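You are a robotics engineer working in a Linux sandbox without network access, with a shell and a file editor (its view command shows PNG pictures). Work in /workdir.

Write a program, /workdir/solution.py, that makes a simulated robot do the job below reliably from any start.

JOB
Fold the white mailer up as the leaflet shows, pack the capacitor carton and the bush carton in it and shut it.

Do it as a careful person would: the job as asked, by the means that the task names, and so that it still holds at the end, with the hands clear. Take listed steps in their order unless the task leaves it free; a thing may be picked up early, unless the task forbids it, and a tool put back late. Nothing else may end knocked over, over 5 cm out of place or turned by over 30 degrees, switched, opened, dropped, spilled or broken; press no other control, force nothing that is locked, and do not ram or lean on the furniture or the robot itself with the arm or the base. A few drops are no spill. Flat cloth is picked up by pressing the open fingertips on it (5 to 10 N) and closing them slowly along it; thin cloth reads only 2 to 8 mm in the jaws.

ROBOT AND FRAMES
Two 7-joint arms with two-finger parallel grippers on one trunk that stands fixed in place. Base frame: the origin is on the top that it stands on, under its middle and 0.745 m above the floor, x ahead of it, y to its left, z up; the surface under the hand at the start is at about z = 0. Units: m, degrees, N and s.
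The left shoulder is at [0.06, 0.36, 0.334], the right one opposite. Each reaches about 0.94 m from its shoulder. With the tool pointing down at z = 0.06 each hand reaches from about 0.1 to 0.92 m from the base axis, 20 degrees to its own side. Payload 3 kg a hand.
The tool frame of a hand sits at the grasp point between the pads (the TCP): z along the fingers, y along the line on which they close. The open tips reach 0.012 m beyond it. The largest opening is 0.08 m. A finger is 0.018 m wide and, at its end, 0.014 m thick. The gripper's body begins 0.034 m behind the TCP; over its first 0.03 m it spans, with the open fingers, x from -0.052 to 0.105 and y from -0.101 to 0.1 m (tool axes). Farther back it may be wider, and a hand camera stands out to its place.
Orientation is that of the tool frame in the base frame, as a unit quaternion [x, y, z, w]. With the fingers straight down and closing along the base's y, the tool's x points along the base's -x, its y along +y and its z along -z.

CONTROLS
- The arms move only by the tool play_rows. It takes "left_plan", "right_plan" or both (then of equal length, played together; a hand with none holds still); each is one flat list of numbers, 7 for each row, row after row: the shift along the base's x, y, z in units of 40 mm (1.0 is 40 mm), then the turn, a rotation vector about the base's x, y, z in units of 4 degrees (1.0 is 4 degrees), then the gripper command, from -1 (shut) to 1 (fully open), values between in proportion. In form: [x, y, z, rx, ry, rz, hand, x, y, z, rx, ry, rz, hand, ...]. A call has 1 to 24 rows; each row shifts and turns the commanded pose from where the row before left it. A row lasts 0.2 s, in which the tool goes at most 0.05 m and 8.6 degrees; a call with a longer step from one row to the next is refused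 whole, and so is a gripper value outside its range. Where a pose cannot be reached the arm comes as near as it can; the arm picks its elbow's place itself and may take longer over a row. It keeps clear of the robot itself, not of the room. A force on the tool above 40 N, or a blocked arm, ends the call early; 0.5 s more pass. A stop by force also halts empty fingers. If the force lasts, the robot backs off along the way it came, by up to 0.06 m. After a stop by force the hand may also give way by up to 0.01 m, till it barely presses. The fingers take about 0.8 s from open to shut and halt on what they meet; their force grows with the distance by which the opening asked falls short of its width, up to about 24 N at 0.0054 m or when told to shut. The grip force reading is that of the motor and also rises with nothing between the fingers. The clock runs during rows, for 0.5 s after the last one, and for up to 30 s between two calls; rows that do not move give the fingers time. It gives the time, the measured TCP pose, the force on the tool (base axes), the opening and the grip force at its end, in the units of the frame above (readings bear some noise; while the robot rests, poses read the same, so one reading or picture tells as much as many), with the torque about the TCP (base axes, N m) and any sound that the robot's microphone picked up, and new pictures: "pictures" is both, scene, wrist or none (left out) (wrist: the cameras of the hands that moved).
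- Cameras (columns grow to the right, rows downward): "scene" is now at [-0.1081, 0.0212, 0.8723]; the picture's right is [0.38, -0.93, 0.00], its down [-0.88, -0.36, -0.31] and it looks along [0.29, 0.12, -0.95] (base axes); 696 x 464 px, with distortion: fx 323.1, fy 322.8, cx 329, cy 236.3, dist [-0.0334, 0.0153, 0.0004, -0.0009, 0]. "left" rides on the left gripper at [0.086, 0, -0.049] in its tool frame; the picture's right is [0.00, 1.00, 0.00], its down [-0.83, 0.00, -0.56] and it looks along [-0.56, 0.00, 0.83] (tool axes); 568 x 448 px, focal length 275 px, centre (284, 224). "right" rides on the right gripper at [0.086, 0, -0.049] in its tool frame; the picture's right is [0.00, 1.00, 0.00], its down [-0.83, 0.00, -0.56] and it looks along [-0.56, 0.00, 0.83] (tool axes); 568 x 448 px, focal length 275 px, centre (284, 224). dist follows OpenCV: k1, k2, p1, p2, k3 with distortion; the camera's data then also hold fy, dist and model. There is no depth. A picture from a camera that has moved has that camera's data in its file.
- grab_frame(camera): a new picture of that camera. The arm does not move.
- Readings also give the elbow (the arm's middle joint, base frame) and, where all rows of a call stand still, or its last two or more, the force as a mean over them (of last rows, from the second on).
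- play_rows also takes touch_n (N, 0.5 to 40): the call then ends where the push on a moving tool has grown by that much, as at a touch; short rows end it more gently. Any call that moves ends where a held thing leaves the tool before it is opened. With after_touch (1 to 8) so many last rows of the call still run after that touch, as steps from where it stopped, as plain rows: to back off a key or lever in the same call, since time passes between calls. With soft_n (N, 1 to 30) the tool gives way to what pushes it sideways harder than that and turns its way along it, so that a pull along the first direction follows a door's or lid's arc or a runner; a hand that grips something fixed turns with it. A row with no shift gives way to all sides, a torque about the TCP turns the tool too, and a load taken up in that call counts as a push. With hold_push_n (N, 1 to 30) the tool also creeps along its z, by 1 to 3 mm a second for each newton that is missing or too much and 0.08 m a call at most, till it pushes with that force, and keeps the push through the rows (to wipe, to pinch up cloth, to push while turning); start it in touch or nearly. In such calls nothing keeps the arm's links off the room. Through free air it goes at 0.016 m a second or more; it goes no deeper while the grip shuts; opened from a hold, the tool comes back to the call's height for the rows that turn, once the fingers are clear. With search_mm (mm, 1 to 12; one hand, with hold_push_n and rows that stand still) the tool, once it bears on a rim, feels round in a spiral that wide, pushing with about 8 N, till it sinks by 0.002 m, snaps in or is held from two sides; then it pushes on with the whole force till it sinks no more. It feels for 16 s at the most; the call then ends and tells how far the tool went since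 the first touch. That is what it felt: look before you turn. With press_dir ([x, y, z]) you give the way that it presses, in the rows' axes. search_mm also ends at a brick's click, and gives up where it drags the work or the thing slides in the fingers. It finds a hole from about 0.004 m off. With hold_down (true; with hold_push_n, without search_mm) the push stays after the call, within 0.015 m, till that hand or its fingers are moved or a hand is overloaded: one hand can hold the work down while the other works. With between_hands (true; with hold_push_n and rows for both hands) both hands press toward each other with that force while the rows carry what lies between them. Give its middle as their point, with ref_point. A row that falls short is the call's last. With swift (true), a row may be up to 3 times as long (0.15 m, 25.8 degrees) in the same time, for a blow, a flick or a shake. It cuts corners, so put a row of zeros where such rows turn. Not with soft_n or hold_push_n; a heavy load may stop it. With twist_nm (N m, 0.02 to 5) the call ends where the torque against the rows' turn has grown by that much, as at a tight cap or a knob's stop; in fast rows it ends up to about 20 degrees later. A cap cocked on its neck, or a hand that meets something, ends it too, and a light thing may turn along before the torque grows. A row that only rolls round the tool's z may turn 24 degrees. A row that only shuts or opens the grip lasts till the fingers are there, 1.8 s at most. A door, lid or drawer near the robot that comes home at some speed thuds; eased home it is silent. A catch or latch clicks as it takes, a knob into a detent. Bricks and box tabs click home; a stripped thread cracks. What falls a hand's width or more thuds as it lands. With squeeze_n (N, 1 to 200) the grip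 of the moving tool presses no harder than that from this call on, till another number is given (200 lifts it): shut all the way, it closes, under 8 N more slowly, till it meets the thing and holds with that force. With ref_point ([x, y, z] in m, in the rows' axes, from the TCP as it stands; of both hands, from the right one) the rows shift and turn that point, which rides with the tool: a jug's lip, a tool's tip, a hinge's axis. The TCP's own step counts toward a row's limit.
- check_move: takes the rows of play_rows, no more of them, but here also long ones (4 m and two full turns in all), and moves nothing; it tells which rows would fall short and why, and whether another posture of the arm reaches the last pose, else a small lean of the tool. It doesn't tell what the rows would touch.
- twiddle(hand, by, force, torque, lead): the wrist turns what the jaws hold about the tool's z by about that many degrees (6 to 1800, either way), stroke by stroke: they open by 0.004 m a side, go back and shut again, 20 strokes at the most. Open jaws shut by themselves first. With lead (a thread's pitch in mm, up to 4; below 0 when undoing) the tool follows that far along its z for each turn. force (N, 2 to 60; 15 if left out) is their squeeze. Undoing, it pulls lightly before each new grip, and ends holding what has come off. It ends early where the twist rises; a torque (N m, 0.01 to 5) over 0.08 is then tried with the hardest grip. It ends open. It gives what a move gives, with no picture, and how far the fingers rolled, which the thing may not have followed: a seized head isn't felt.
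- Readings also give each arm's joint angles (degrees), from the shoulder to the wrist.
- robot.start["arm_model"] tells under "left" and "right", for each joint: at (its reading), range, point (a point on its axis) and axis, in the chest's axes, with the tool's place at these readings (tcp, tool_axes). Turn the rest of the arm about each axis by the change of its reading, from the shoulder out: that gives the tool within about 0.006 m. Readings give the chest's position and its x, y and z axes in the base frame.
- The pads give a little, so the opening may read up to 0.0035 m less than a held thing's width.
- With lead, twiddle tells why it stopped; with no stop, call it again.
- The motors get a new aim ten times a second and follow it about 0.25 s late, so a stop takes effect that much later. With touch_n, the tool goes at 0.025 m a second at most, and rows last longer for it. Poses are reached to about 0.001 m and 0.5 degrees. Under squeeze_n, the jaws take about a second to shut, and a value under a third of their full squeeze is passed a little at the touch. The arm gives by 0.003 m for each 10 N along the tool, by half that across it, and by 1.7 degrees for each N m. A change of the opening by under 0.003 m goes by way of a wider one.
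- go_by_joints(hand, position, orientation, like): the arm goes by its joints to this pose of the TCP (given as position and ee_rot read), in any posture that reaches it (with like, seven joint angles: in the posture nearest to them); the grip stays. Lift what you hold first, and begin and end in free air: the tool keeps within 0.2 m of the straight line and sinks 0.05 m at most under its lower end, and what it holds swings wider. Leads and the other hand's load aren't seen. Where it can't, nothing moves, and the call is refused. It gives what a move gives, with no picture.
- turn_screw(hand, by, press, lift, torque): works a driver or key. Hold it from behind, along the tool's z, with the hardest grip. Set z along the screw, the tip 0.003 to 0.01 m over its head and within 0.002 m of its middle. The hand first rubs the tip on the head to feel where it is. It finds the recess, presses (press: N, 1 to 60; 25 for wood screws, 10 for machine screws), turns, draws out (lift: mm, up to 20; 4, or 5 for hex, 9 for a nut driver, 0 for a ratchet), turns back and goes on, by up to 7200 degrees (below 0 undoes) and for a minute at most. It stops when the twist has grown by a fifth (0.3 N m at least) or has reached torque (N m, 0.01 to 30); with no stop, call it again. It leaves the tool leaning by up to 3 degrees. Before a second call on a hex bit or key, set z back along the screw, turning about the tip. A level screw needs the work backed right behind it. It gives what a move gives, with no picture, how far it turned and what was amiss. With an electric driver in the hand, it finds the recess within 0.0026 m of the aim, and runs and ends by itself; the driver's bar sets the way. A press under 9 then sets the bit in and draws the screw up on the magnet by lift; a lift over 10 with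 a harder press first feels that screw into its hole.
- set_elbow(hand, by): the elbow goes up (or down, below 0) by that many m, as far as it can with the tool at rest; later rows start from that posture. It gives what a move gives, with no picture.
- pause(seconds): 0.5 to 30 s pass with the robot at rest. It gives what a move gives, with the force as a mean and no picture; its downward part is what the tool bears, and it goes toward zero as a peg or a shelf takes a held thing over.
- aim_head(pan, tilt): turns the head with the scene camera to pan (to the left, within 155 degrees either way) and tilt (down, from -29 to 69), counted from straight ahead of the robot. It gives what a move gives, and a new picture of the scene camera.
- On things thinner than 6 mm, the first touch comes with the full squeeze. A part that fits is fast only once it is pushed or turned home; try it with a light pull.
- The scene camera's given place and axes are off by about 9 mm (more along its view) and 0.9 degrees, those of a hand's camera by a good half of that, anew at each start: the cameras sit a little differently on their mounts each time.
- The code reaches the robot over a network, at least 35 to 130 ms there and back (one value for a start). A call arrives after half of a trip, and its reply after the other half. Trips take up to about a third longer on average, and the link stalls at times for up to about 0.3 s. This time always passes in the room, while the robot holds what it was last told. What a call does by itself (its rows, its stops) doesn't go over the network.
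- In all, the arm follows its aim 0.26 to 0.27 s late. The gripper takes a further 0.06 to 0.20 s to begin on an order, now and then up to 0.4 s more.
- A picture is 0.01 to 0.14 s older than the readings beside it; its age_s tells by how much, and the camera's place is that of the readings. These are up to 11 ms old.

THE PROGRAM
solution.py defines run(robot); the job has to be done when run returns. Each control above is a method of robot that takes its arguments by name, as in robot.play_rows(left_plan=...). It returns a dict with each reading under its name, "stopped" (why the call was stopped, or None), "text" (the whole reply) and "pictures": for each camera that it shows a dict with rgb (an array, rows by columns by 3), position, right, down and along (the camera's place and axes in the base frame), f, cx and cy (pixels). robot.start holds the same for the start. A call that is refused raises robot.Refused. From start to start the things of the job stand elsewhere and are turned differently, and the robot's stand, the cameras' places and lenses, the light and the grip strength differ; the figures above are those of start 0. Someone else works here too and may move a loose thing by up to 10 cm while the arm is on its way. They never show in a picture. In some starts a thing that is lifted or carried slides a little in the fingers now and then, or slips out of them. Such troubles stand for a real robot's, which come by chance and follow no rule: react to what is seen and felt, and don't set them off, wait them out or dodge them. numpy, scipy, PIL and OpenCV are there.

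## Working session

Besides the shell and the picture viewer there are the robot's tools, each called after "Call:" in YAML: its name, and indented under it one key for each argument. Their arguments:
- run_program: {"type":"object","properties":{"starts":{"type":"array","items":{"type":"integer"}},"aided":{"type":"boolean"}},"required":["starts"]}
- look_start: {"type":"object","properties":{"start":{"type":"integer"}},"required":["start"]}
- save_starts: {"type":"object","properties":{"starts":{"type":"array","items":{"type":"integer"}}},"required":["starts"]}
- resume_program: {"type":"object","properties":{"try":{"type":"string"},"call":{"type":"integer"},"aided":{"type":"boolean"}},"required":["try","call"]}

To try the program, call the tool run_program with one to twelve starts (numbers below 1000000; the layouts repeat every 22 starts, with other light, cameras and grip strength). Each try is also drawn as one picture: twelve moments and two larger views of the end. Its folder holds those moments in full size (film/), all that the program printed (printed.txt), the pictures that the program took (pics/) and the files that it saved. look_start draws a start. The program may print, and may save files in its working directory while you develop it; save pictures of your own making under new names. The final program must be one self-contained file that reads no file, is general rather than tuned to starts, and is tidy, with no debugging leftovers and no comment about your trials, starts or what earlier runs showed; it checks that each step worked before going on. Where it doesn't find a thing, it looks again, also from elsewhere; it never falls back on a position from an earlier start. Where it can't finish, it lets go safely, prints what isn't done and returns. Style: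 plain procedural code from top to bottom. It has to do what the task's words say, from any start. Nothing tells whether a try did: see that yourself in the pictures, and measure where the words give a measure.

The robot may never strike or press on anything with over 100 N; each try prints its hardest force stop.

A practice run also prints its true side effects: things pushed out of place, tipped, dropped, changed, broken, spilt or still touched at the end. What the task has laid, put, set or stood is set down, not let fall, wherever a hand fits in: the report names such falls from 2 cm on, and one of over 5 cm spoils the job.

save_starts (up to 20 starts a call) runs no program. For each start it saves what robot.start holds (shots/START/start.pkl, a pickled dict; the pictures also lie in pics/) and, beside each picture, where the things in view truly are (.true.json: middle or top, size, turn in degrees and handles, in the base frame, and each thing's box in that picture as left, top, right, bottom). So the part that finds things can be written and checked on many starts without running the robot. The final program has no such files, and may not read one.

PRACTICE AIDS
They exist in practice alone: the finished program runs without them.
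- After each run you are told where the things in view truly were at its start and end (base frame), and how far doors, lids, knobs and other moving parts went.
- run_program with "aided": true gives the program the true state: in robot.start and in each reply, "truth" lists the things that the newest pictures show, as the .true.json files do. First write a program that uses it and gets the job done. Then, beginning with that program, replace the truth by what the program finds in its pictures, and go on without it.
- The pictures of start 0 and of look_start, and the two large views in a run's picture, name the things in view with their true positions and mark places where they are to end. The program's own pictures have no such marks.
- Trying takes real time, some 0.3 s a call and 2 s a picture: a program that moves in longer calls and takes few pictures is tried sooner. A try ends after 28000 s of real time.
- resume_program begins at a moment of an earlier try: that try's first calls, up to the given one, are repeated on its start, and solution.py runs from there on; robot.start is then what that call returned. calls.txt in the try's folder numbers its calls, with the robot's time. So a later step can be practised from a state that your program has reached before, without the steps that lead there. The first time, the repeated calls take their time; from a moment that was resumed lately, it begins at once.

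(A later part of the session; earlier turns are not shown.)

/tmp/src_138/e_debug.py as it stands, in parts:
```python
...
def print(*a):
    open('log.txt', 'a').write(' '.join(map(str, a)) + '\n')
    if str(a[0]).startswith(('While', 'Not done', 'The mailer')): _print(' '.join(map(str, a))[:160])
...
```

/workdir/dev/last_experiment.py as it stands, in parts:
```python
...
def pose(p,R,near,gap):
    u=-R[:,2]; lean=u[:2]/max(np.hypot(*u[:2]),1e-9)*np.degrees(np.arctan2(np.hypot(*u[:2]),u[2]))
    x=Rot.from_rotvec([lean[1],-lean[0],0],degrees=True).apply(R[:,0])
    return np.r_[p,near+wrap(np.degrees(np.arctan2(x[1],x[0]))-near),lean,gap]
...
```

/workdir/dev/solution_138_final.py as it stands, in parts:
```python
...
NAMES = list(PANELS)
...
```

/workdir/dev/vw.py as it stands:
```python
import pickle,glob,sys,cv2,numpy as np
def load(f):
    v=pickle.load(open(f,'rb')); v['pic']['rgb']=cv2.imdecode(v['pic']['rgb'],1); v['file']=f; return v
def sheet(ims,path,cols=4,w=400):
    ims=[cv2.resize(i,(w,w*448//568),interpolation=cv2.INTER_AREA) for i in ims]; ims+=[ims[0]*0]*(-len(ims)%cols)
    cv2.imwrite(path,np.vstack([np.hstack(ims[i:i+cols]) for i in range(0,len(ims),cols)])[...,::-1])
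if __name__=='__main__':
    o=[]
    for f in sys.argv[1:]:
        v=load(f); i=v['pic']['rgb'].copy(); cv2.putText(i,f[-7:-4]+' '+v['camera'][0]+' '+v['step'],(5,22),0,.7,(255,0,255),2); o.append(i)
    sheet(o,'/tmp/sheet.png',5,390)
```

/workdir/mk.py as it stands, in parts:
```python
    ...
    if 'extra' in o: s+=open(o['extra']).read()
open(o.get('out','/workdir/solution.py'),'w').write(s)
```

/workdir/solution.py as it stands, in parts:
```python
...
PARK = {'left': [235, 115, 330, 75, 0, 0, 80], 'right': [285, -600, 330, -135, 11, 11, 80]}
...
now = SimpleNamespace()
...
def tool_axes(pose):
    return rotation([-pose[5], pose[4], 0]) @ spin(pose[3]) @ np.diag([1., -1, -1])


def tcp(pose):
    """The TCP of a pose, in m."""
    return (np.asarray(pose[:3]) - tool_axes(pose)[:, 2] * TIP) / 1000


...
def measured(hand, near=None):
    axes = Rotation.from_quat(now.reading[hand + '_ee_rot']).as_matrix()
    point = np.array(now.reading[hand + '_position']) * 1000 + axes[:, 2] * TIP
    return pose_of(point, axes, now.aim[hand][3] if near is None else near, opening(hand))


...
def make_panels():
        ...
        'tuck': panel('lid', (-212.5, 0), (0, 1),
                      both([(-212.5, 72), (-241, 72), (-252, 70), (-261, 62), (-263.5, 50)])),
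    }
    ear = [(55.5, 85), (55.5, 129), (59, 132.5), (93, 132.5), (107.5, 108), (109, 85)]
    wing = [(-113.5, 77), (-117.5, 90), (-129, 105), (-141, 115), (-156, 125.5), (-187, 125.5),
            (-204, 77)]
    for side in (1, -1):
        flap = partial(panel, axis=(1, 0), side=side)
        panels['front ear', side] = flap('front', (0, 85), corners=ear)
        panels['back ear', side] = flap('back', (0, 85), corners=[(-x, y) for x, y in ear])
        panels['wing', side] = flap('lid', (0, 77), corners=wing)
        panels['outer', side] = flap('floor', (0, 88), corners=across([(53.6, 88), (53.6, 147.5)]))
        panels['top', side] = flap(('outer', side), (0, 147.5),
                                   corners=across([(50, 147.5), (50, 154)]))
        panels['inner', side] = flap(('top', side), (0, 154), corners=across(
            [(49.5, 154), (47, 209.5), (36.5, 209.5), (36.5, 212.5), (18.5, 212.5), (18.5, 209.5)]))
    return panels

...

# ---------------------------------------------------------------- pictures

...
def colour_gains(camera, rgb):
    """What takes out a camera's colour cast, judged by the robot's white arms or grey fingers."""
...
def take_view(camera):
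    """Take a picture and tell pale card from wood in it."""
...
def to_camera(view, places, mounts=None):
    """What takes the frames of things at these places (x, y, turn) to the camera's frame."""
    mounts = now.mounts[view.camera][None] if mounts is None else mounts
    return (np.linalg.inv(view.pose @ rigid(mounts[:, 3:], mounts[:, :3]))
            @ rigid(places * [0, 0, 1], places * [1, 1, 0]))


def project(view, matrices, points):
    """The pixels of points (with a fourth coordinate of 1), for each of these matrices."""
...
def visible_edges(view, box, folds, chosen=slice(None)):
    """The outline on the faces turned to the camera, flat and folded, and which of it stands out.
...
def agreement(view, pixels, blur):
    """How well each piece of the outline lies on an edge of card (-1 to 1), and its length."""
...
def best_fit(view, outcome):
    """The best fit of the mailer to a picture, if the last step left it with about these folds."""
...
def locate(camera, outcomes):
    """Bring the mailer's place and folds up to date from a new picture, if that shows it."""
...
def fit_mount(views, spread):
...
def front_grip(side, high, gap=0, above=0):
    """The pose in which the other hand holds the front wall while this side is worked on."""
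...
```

View /tmp/m.png

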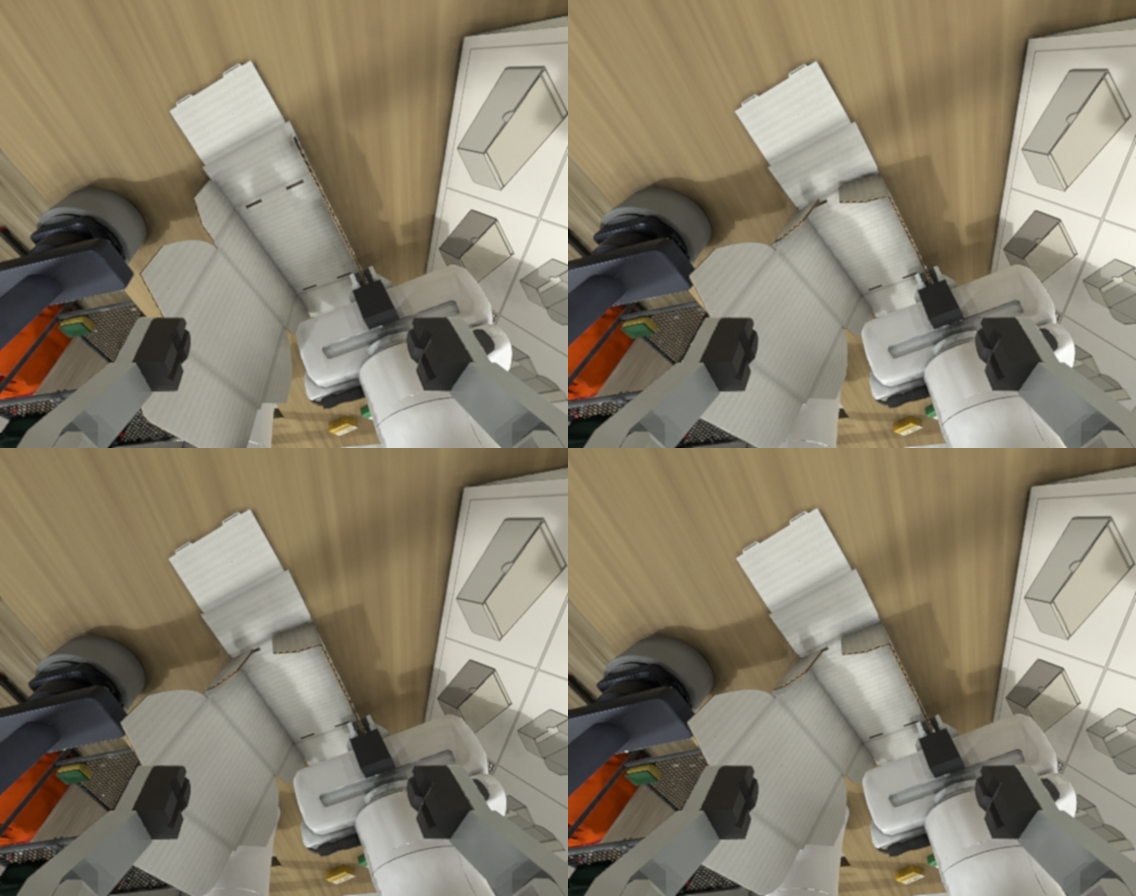

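```bash
cd /workdir && cat > dev/off.py <<'E'
"""Offline replay of the vision on a clean run's pictures."""
import json, importlib.util, numpy as np, cv2
from types import SimpleNamespace
from scipy.spatial.transform import Rotation
np.set_printoptions(precision=1, suppress=True, linewidth=200)
def load(path='/workdir/solution.py'):
    spec=importlib.util.spec_from_file_location('S',path); S=importlib.util.module_from_spec(spec); spec.loader.exec_module(S); return S
def pic(run,name):
    p=json.load(open(f'/workdir/runs/{run}/pics/{name}.json')); p['rgb']=cv2.imread(f'/workdir/runs/{run}/pics/{name}.png')[...,::-1].copy(); return p
C=np.array([[0,1,0],[-.83,0,-.56],[-.56,0,.83]]).T; C/=np.linalg.norm(C,axis=0)
def setup(S,run):
    n=S.now; n.gains={c:S.colour_gains(c,pic(run,'000_'+c)['rgb']) for c in ('left','right','scene')}
    n.mounts={c:np.zeros(6) for c in n.gains}; n.calibrated=set(); n.fold=dict.fromkeys(S.NAMES,0.); n.latched=set(); n.holder=None; n.retrying=False
    n.reading={}
    for h in S.SIDE: put(S,h,np.array(S.PARK[h],float))
def put(S,h,pose):
    S.now.reading.update({h+'_position':S.tcp(pose),h+'_ee_rot':Rotation.from_matrix(S.tool_axes(pose)).as_quat(),h+'_width':pose[6]/1000})
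def view(S,run,name,gap=80):
    p=pic(run,name); cam=name.split('_')[1]
    if cam!='scene':
        R=np.transpose([p[k] for k in ('right','down','along')])@C.T; r=Rotation.from_matrix(R)
        S.now.reading.update({cam+'_position':np.array(p['position'])-r.as_matrix()@[.086,0,-.049],cam+'_ee_rot':r.as_quat(),cam+'_width':gap/1000})
    S.now.robot=SimpleNamespace(grab_frame=lambda camera:{'pictures':{cam:p}})
    return S.take_view(cam)
def draw(S,v,state,scale=2):
    _,folded,shown=S.visible_edges(v,state[:3],state[None,3:-6])
    px=S.project(v,S.to_camera(v,state[None,:3],state[None,-6:]),folded)
    vals,_=S.agreement(v,px,.5)
    im=cv2.resize(np.uint8(np.clip(v.rgb,0,255)),None,fx=scale,fy=scale,interpolation=cv2.INTER_CUBIC)
    for p,s,a in zip(px[0,:,0],shown[0],vals[0]):
        cv2.circle(im,tuple(np.int32((p+.5)*scale)),2 if s else 1,((0,255,0) if a>.35 else (255,0,0)) if s else (0,0,255),-1)
    return im
def folds(S,state): return {k if isinstance(k,str) else k[0]+'+-'[k[1]<0]:round(a) for k,a in zip(S.NAMES,state[3:-6]) if abs(a)>3}
E
cat > /tmp/o1.py <<'E'
from dev.off import *
S=load(); run='138_start82'; setup(S,run); n=S.now
n.box=np.array([184.,-14,104])
vs=[view(S,run,k) for k in ('128_left','133_left','135_left')]
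view(S,run,'136_left'); print(S.locate('left',[]), n.box)
S.fit_mount(vs,20); print(n.box,n.mounts)
n.box=np.array([236.,-96,12]); n.fold.update(front=73,back=13)
put(S,'right',np.array(S.ASIDE,float))
v=view(S,run,'302_left'); f=S.best_fit(v,{'back':75}); print(f.share,f.state[:3],folds(S,f.state)); S.locate('left',[{'back':75}])
n.box=np.array([236.,-96,12]); n.holder=(1,False); put(S,'right',S.front_grip(1,False,3))
v=view(S,run,'319_left'); f=S.best_fit(v,{}); print(f.share,f.state[:3],folds(S,f.state)); a=draw(S,v,f.state,3); S.locate('left',[])
ears=[('front ear',1),('back ear',1)]
v=view(S,run,'345_left'); f=S.best_fit(v,dict.fromkeys(ears,80)); print(f.share,f.state[:3],folds(S,f.state)); b=draw(S,v,f.state,3)
cv2.imwrite('/tmp/m.png',np.hstack([a[150:1050,360:1140],b[150:1050,360:1140]])[...,::-1])
E
PYTHONPATH=. python3 /tmp/o1.py
```

```text
Traceback (most recent call last):
  File "/tmp/o1.py", line 1, in <module>
    from dev.off import *
  File "/workdir/dev/off.py", line 2, in <module>
    import json, importlib.util, numpy as np, cv2
ModuleNotFoundError: No module named 'cv2'
```

View /tmp/m.png

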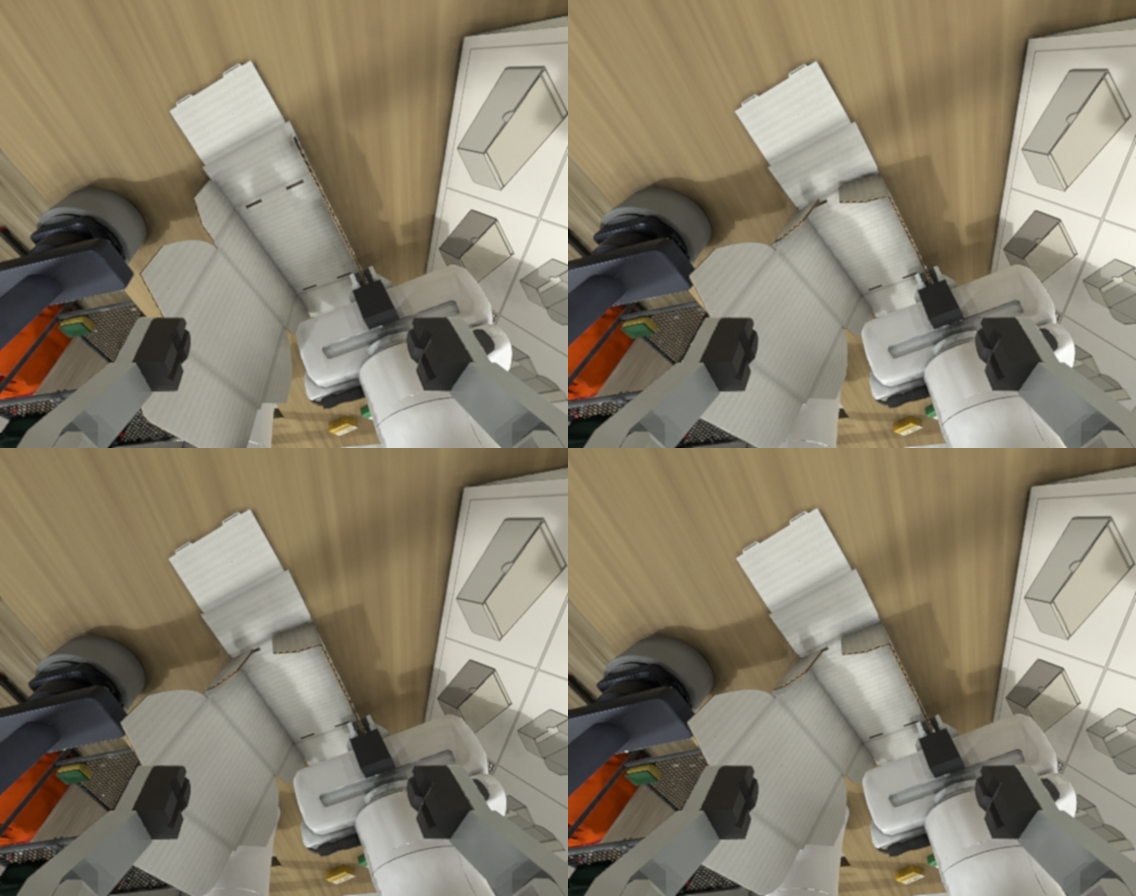

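```bash
cd /workdir && echo $PYTHONPATH; PYTHONPATH=.:$PYTHONPATH python3 /tmp/o1.py
```

```text
True [185.1 -16.5 103.7]
[184.6 -14.2 103.7] {'left': array([-4.8, -0.2,  2.8,  0.3, -0. ,  0.2]), 'right': array([0., 0., 0., 0., 0., 0.]), 'scene': array([0., 0., 0., 0., 0., 0.])}
0.8196750492996487 [239.  -98.4  11. ] {'front': 72, 'back': 77}
0.7340444657874504 [236.  -94.5  12.1] {'front': 81, 'back': 73}
0.6191957406866376 [234.7 -94.4  11.7] {'front': 79, 'back': 67, 'lid': -4, 'front ear+': 14, 'back ear+': 75}
```

View /tmp/m.png

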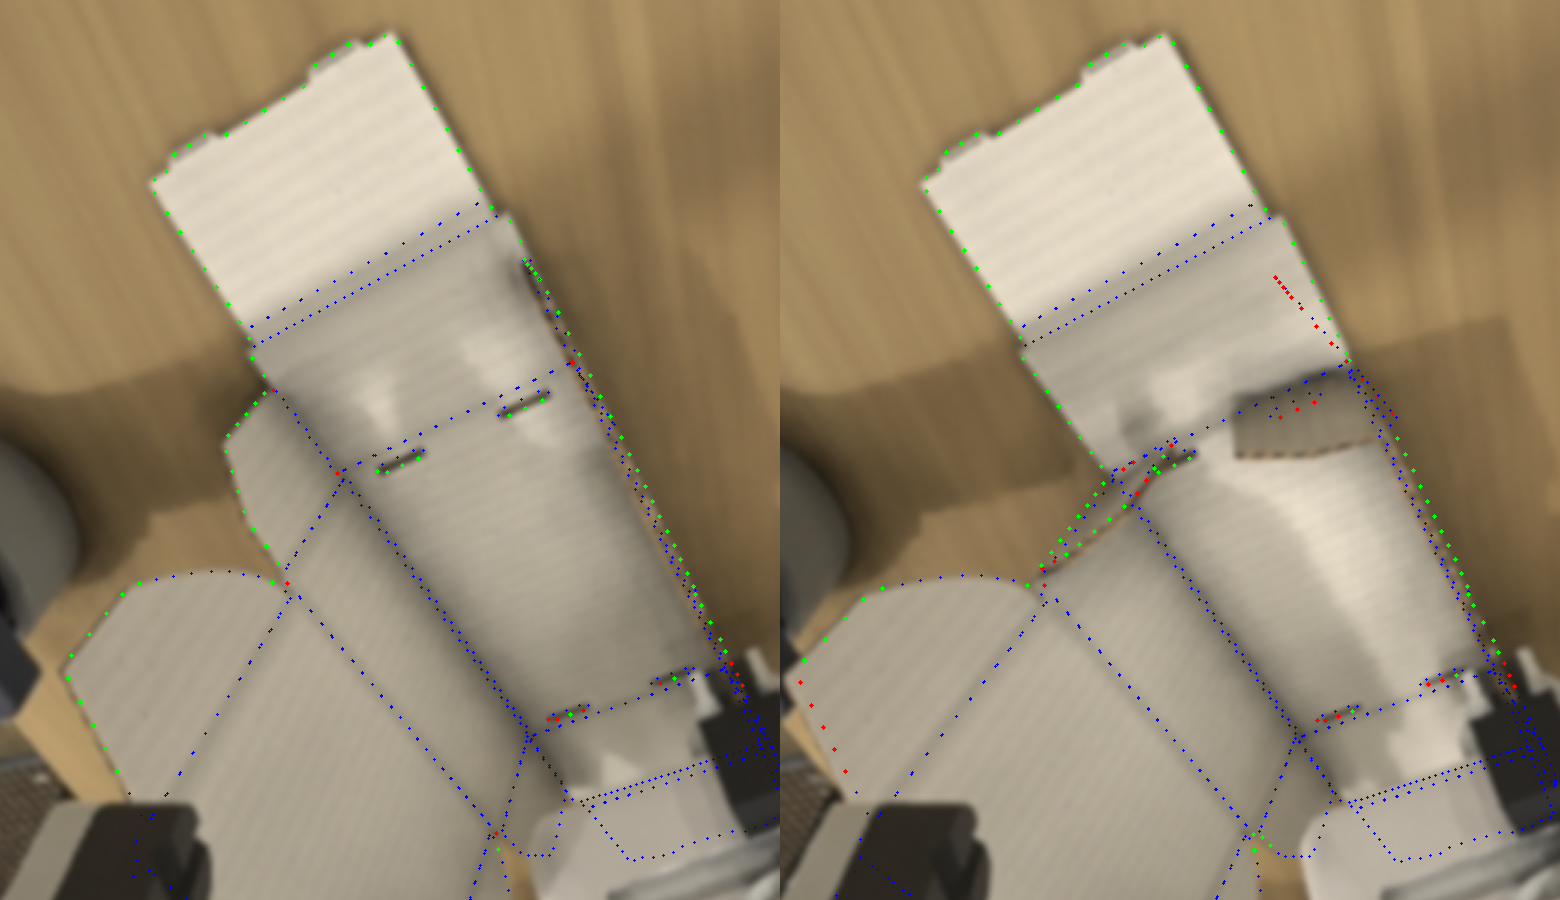

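```bash
cd /workdir && cat dev/ev.py; nproc; cat > /tmp/o2.py <<'E'
import glob,pickle,collections
out=[]
for d in sorted(glob.glob('/workdir/runs/1[0-3]*')):
    for f in sorted(glob.glob(d+'/v*.pkl')):
        v=pickle.load(open(f,'rb'))
        out.append((f,v['step'],v['camera'],str(v['tag']),'mounts' in v and 'holder' in v,len(v['truth'])>0))
pickle.dump(out,open('/tmp/index.pkl','wb'))
c=collections.Counter(f.split('/')[3] for f,s,cam,t,ok,tr in out if 'ears' in s and 'ear' in t and ok)
print(len(out),c)
E
time python3 /tmp/o2.py
```

```text
"""offline check of the vision on saved views"""
import sys,glob,time,os,pickle; sys.path.insert(0,'/workdir/dev')
os.environ['OMP_NUM_THREADS']=os.environ['OPENBLAS_NUM_THREADS']='1'
from vw import *
cv2.setNumThreads(1)
R=lambda n:open(f'/workdir/src/{n}.py').read()
exec(compile(R('a_motion')+R('b_model'),'a','exec')); exec(compile(R('b_vision'),'/workdir/src/b_vision.py','exec')); exec(compile(R('c_steps').split('STEPS = ')[0],'c','exec'))
exec(R('e_debug').split('_print = print')[0])
def debug_view(*a): pass
class Rob:
    def grab_frame(s,camera): return {'pictures':{camera:s.v['pic']}}
now.robot=Rob(); now.mounts={c:np.zeros(6) for c in ('scene','left','right')}
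import functools
@functools.cache
def gains(st):
    P=pickle.load(open(f'/workdir/shots/{st}/start.pkl','rb'))['pictures']; return {c:colour_gains(c,P[c]['rgb']) if os.environ.get('G','1')=='1' else np.float32(1) for c in P}
def setup(f):
    st=int(f.split('_start')[1].split('/')[0]); now.gains=gains(st) if st<62 else pickle.load(open(os.path.dirname(f)+'/s01.pkl','rb'))[0]['gains']
    v=now.robot.v=load(f); now.reading=v['reading']; now.box=np.array(v['box'],float); now.fold=dict(v['fold']); now.aim=v['aim']; now.holder=v['holder']; now.cartons=v['cartons']
    t=v['truth']['white mailer']; tb=np.array([t['centre'][0]*1000,t['centre'][1]*1000,t['yaw']-90]); tb[2]=now.box[2]+wrap(tb[2]-now.box[2])
    v['tb']=tb; v['tf']=np.array([v['truth'][TN[k]]['now'] if k in TN and TN[k] in v['seen'] else now.fold[k] for k in NAMES]); v['tilt']=t['tilt']
    return v,take_view(v['camera'])
def draw(view,state,txt='',s=2,crop=True):
    im=cv2.resize(now.robot.v['pic']['rgb'],None,fx=s,fy=s,interpolation=2)
    _,fo,sh=visible_edges(view,state[:3],state[None,3:20]); px=project(view,to_camera(view,state[None,:3]),fo); val,l=agreement(view,px,.5)
    for p,a,b in zip(px[sh][:,0],val[sh],l[sh]):
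        if b: cv2.circle(im,tuple(np.rint(((p+.5)*s-.5)*8).astype(int).tolist()),11,(0,0,255) if a>.5 else (255,0,0),-1,16,3)
    if crop:
        c=np.median(px[sh&(l>0)][:,0],0) if (sh&(l>0)).any() else [284,224]; x,y=[int(np.clip(c[i]-w/2,0,W-w)*s) for i,(w,W) in enumerate(((380,im.shape[1]/s),(300,im.shape[0]/s)))]; im=im[y:y+300*s,x:x+380*s].copy()
    return cv2.putText(im,txt,(5,24),0,.8,(255,0,255),2)
def files(run): return sorted(glob.glob(f'/workdir/runs/{run}/v*.pkl'))
def peek(f): return pickle.load(open(f,'rb'))
now.calibrated={'left','right'}; now.retrying=0; now.latched=set(); L=[]
def debug_fit(view,best,w): L.append((view,best))
def debug_carton(*a): L.append(a)
2
3116 Counter({'122_start14': 2, '123_start14': 2, '124_start12': 2, '124_start2': 2, '124_start20': 2, '127_start2': 2, '127_start25': 2, '127_start27': 2, '127_start38': 2, '127_start43': 2, '127_start6': 2, '127_start7': 2, '128_start13': 2, '128_start15': 2, '128_start18': 2, '128_start25': 2, '128_start30': 2, '128_start45': 2, '130_start26': 2, '130_start28': 2, '130_start29': 2, '130_start33': 2, '130_start34': 2, '130_start36': 2, '130_start40': 2, '130_start41': 2, '130_start42': 2, '130_start44': 2, '130_start49': 2, '130_start60': 2, '116_start14': 1, '116_start4': 1, '116_start7': 1, '118_start14': 1, '119_start14': 1, '120_start14': 1, '121_start14': 1, '124_start4': 1, '124_start7': 1})
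real	0m6.037s
user	0m0.595s
sys	0m0.540s
```

```bash
cd /workdir && cat > /tmp/o3.py <<'E'
import pickle,sys
exec(open('/workdir/dev/ev.py').read())
idx=pickle.load(open('/tmp/index.pkl','rb'))
pos=[i for i,(f,s,cam,t,ok,tr) in enumerate(idx) if 'ears' in s and 'ear' in t and ok and tr and int(f.split('/')[3][:3])>=124]
ims=[]
for i in pos:
    f=idx[i][0]; v,view=setup(f); now.mounts=v['mounts']; now.latched=v.get('latched',set()); side=v['tag'] and list(v['tag'])[0][1]
    ears=[('front ear',side),('back ear',side)]
    b=best_fit(view,dict.fromkeys(ears,80)); k=[NAMES.index(e) for e in ears]
    print(f[14:-4],side,'m%.2f'%b.share,b.state[3:][k],v['tf'][k])
    px=project(view,to_camera(view,b.state[None,:3]),np.array([[[0,side*90,25,1.]]]))[0,0].astype(int)
    im=v['pic']['rgb'][max(0,px[1]-65):px[1]+65,px[0]-80:px[0]+80]; ims.append(cv2.resize(im,(200,162)))
ims+=[ims[0]*0]*(-len(ims)%8)
cv2.imwrite('/tmp/m.png',np.vstack([np.hstack(ims[i:i+8]) for i in range(0,len(ims),8)])[...,::-1])
E
time python3 /tmp/o3.py
```

```text
124_start12/v030 1 m0.75 [83.6 75.9] [80.9 74.4]
124_start12/v037 -1 m0.80 [82.7 80.9] [81.1 78.5]
124_start2/v030 1 m0.76 [82.6 75.6] [79.6 74. ]
124_start2/v037 -1 m0.77 [82.3 81.6] [80.5 79.6]
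124_start20/v030 1 m0.77 [81.3 73.4] [78.9 73.4]
124_start20/v037 -1 m0.77 [81.6 78.9] [79.7 77.4]
124_start4/v043 1 m0.66 [81.6 75.9] [79.6 74.3]
124_start7/v030 1 m0.72 [84.4 75.1] [81.2 73.1]
127_start2/v030 1 m0.81 [81.9 75.7] [79.6 74.1]
127_start2/v037 -1 m0.77 [80.9 81.5] [79.  79.3]
127_start25/v036 1 m0.77 [81.2 75.2] [80.7 74.4]
127_start25/v043 -1 m0.67 [80.7 81.4] [80.7 78.9]
127_start27/v035 1 m0.77 [81.7 76.4] [78.7 74.9]
127_start27/v042 -1 m0.76 [83.9 81.3] [81.6 78.5]
127_start38/v033 1 m0.75 [82.2 74.7] [79.6 73.4]
127_start38/v040 -1 m0.76 [81.3 81.8] [80.  79.3]
127_start43/v038 1 m0.66 [82.1 76.3] [79.2 74.5]
127_start43/v045 -1 m0.77 [81.9 81.3] [80.8 78.6]
127_start6/v038 1 m0.72 [83.2 76.4] [79.5 74.3]
127_start6/v045 -1 m0.55 [79.9 78.7] [80.7 79.4]
127_start7/v030 1 m0.74 [84.2 75.3] [81.2 73.9]
127_start7/v037 -1 m0.68 [80.3 80.5] [80.6 79.1]
128_start13/v030 1 m0.77 [82.6 75.3] [79.3 73.9]
128_start13/v037 -1 m0.69 [82.6 78.9] [81.6 77.1]
128_start15/v032 1 m0.78 [87.  74.7] [84.  73.7]
128_start15/v039 -1 m0.78 [79.6 82.2] [77.5 80.1]
128_start18/v030 1 m0.71 [82.4 75.4] [79.9 74. ]
128_start18/v037 -1 m0.79 [82.1 80.6] [80.4 78.3]
128_start25/v038 1 m0.74 [82.8 76.7] [80.4 75.4]
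128_start25/v045 -1 m0.67 [80.  82.3] [77.8 79.9]
128_start30/v030 1 m0.79 [81.6 76.8] [78.9 75.4]
128_start30/v037 -1 m0.73 [81.5 81.1] [80.4 79.5]
128_start45/v039 1 m0.72 [84.  75.2] [81.2 74. ]
128_start45/v046 -1 m0.79 [83.1 81.2] [81.1 78.7]
130_start26/v038 1 m0.71 [82.1 75.8] [80.  74.2]
130_start26/v045 -1 m0.71 [81.8 80.7] [80.7 78. ]
130_start28/v036 1 m0.75 [81.6 76.5] [78.8 74.7]
130_start28/v043 -1 m0.81 [81.9 81.8] [79.9 78.8]
130_start29/v030 1 m0.69 [81.8 75.9] [78.8 74.6]
130_start29/v037 -1 m0.79 [82.7 81.4] [80.9 78.7]
130_start33/v030 1 m0.74 [83.6 75.6] [80.4 74.3]
130_start33/v037 -1 m0.73 [81.6 80.5] [80.9 78.3]
130_start34/v030 1 m0.80 [82.2 76.2] [80.1 75. ]
130_start34/v037 -1 m0.83 [80.9 81.5] [79.4 79.9]
130_start36/v039 1 m0.64 [83.1 74.4] [80.7 73.3]
130_start36/v046 -1 m0.84 [81.4 81. ] [79.7 78.7]
130_start40/v030 1 m0.68 [84.3 75.7] [81.5 74.5]
130_start40/v037 -1 m0.76 [81.9 81. ] [80.6 79.1]
130_start41/v036 1 m0.67 [82.2 76.4] [80.2 75. ]
130_start41/v043 -1 m0.74 [83.4 82.7] [81.5 79.9]
130_start42/v030 1 m0.74 [81.7 75.6] [79.1 74.4]
130_start42/v037 -1 m0.75 [82.3 80.7] [81.  78.5]
130_start44/v035 1 m0.78 [82.5 76.6] [79.7 75. ]
130_start44/v042 -1 m0.75 [80.3 83.2] [78.3 80.2]
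130_start49/v035 1 m0.73 [82.  76.1] [79.5 75. ]
130_start49/v042 -1 m0.71 [81.1 82.1] [79.8 79.7]
130_start60/v037 1 m0.77 [82.9 75.9] [80.3 74.7]
130_start60/v044 -1 m0.77 [80.7 81.4] [79.3 79.2]
real	0m13.591s
user	0m12.617s
sys	0m0.932s
```

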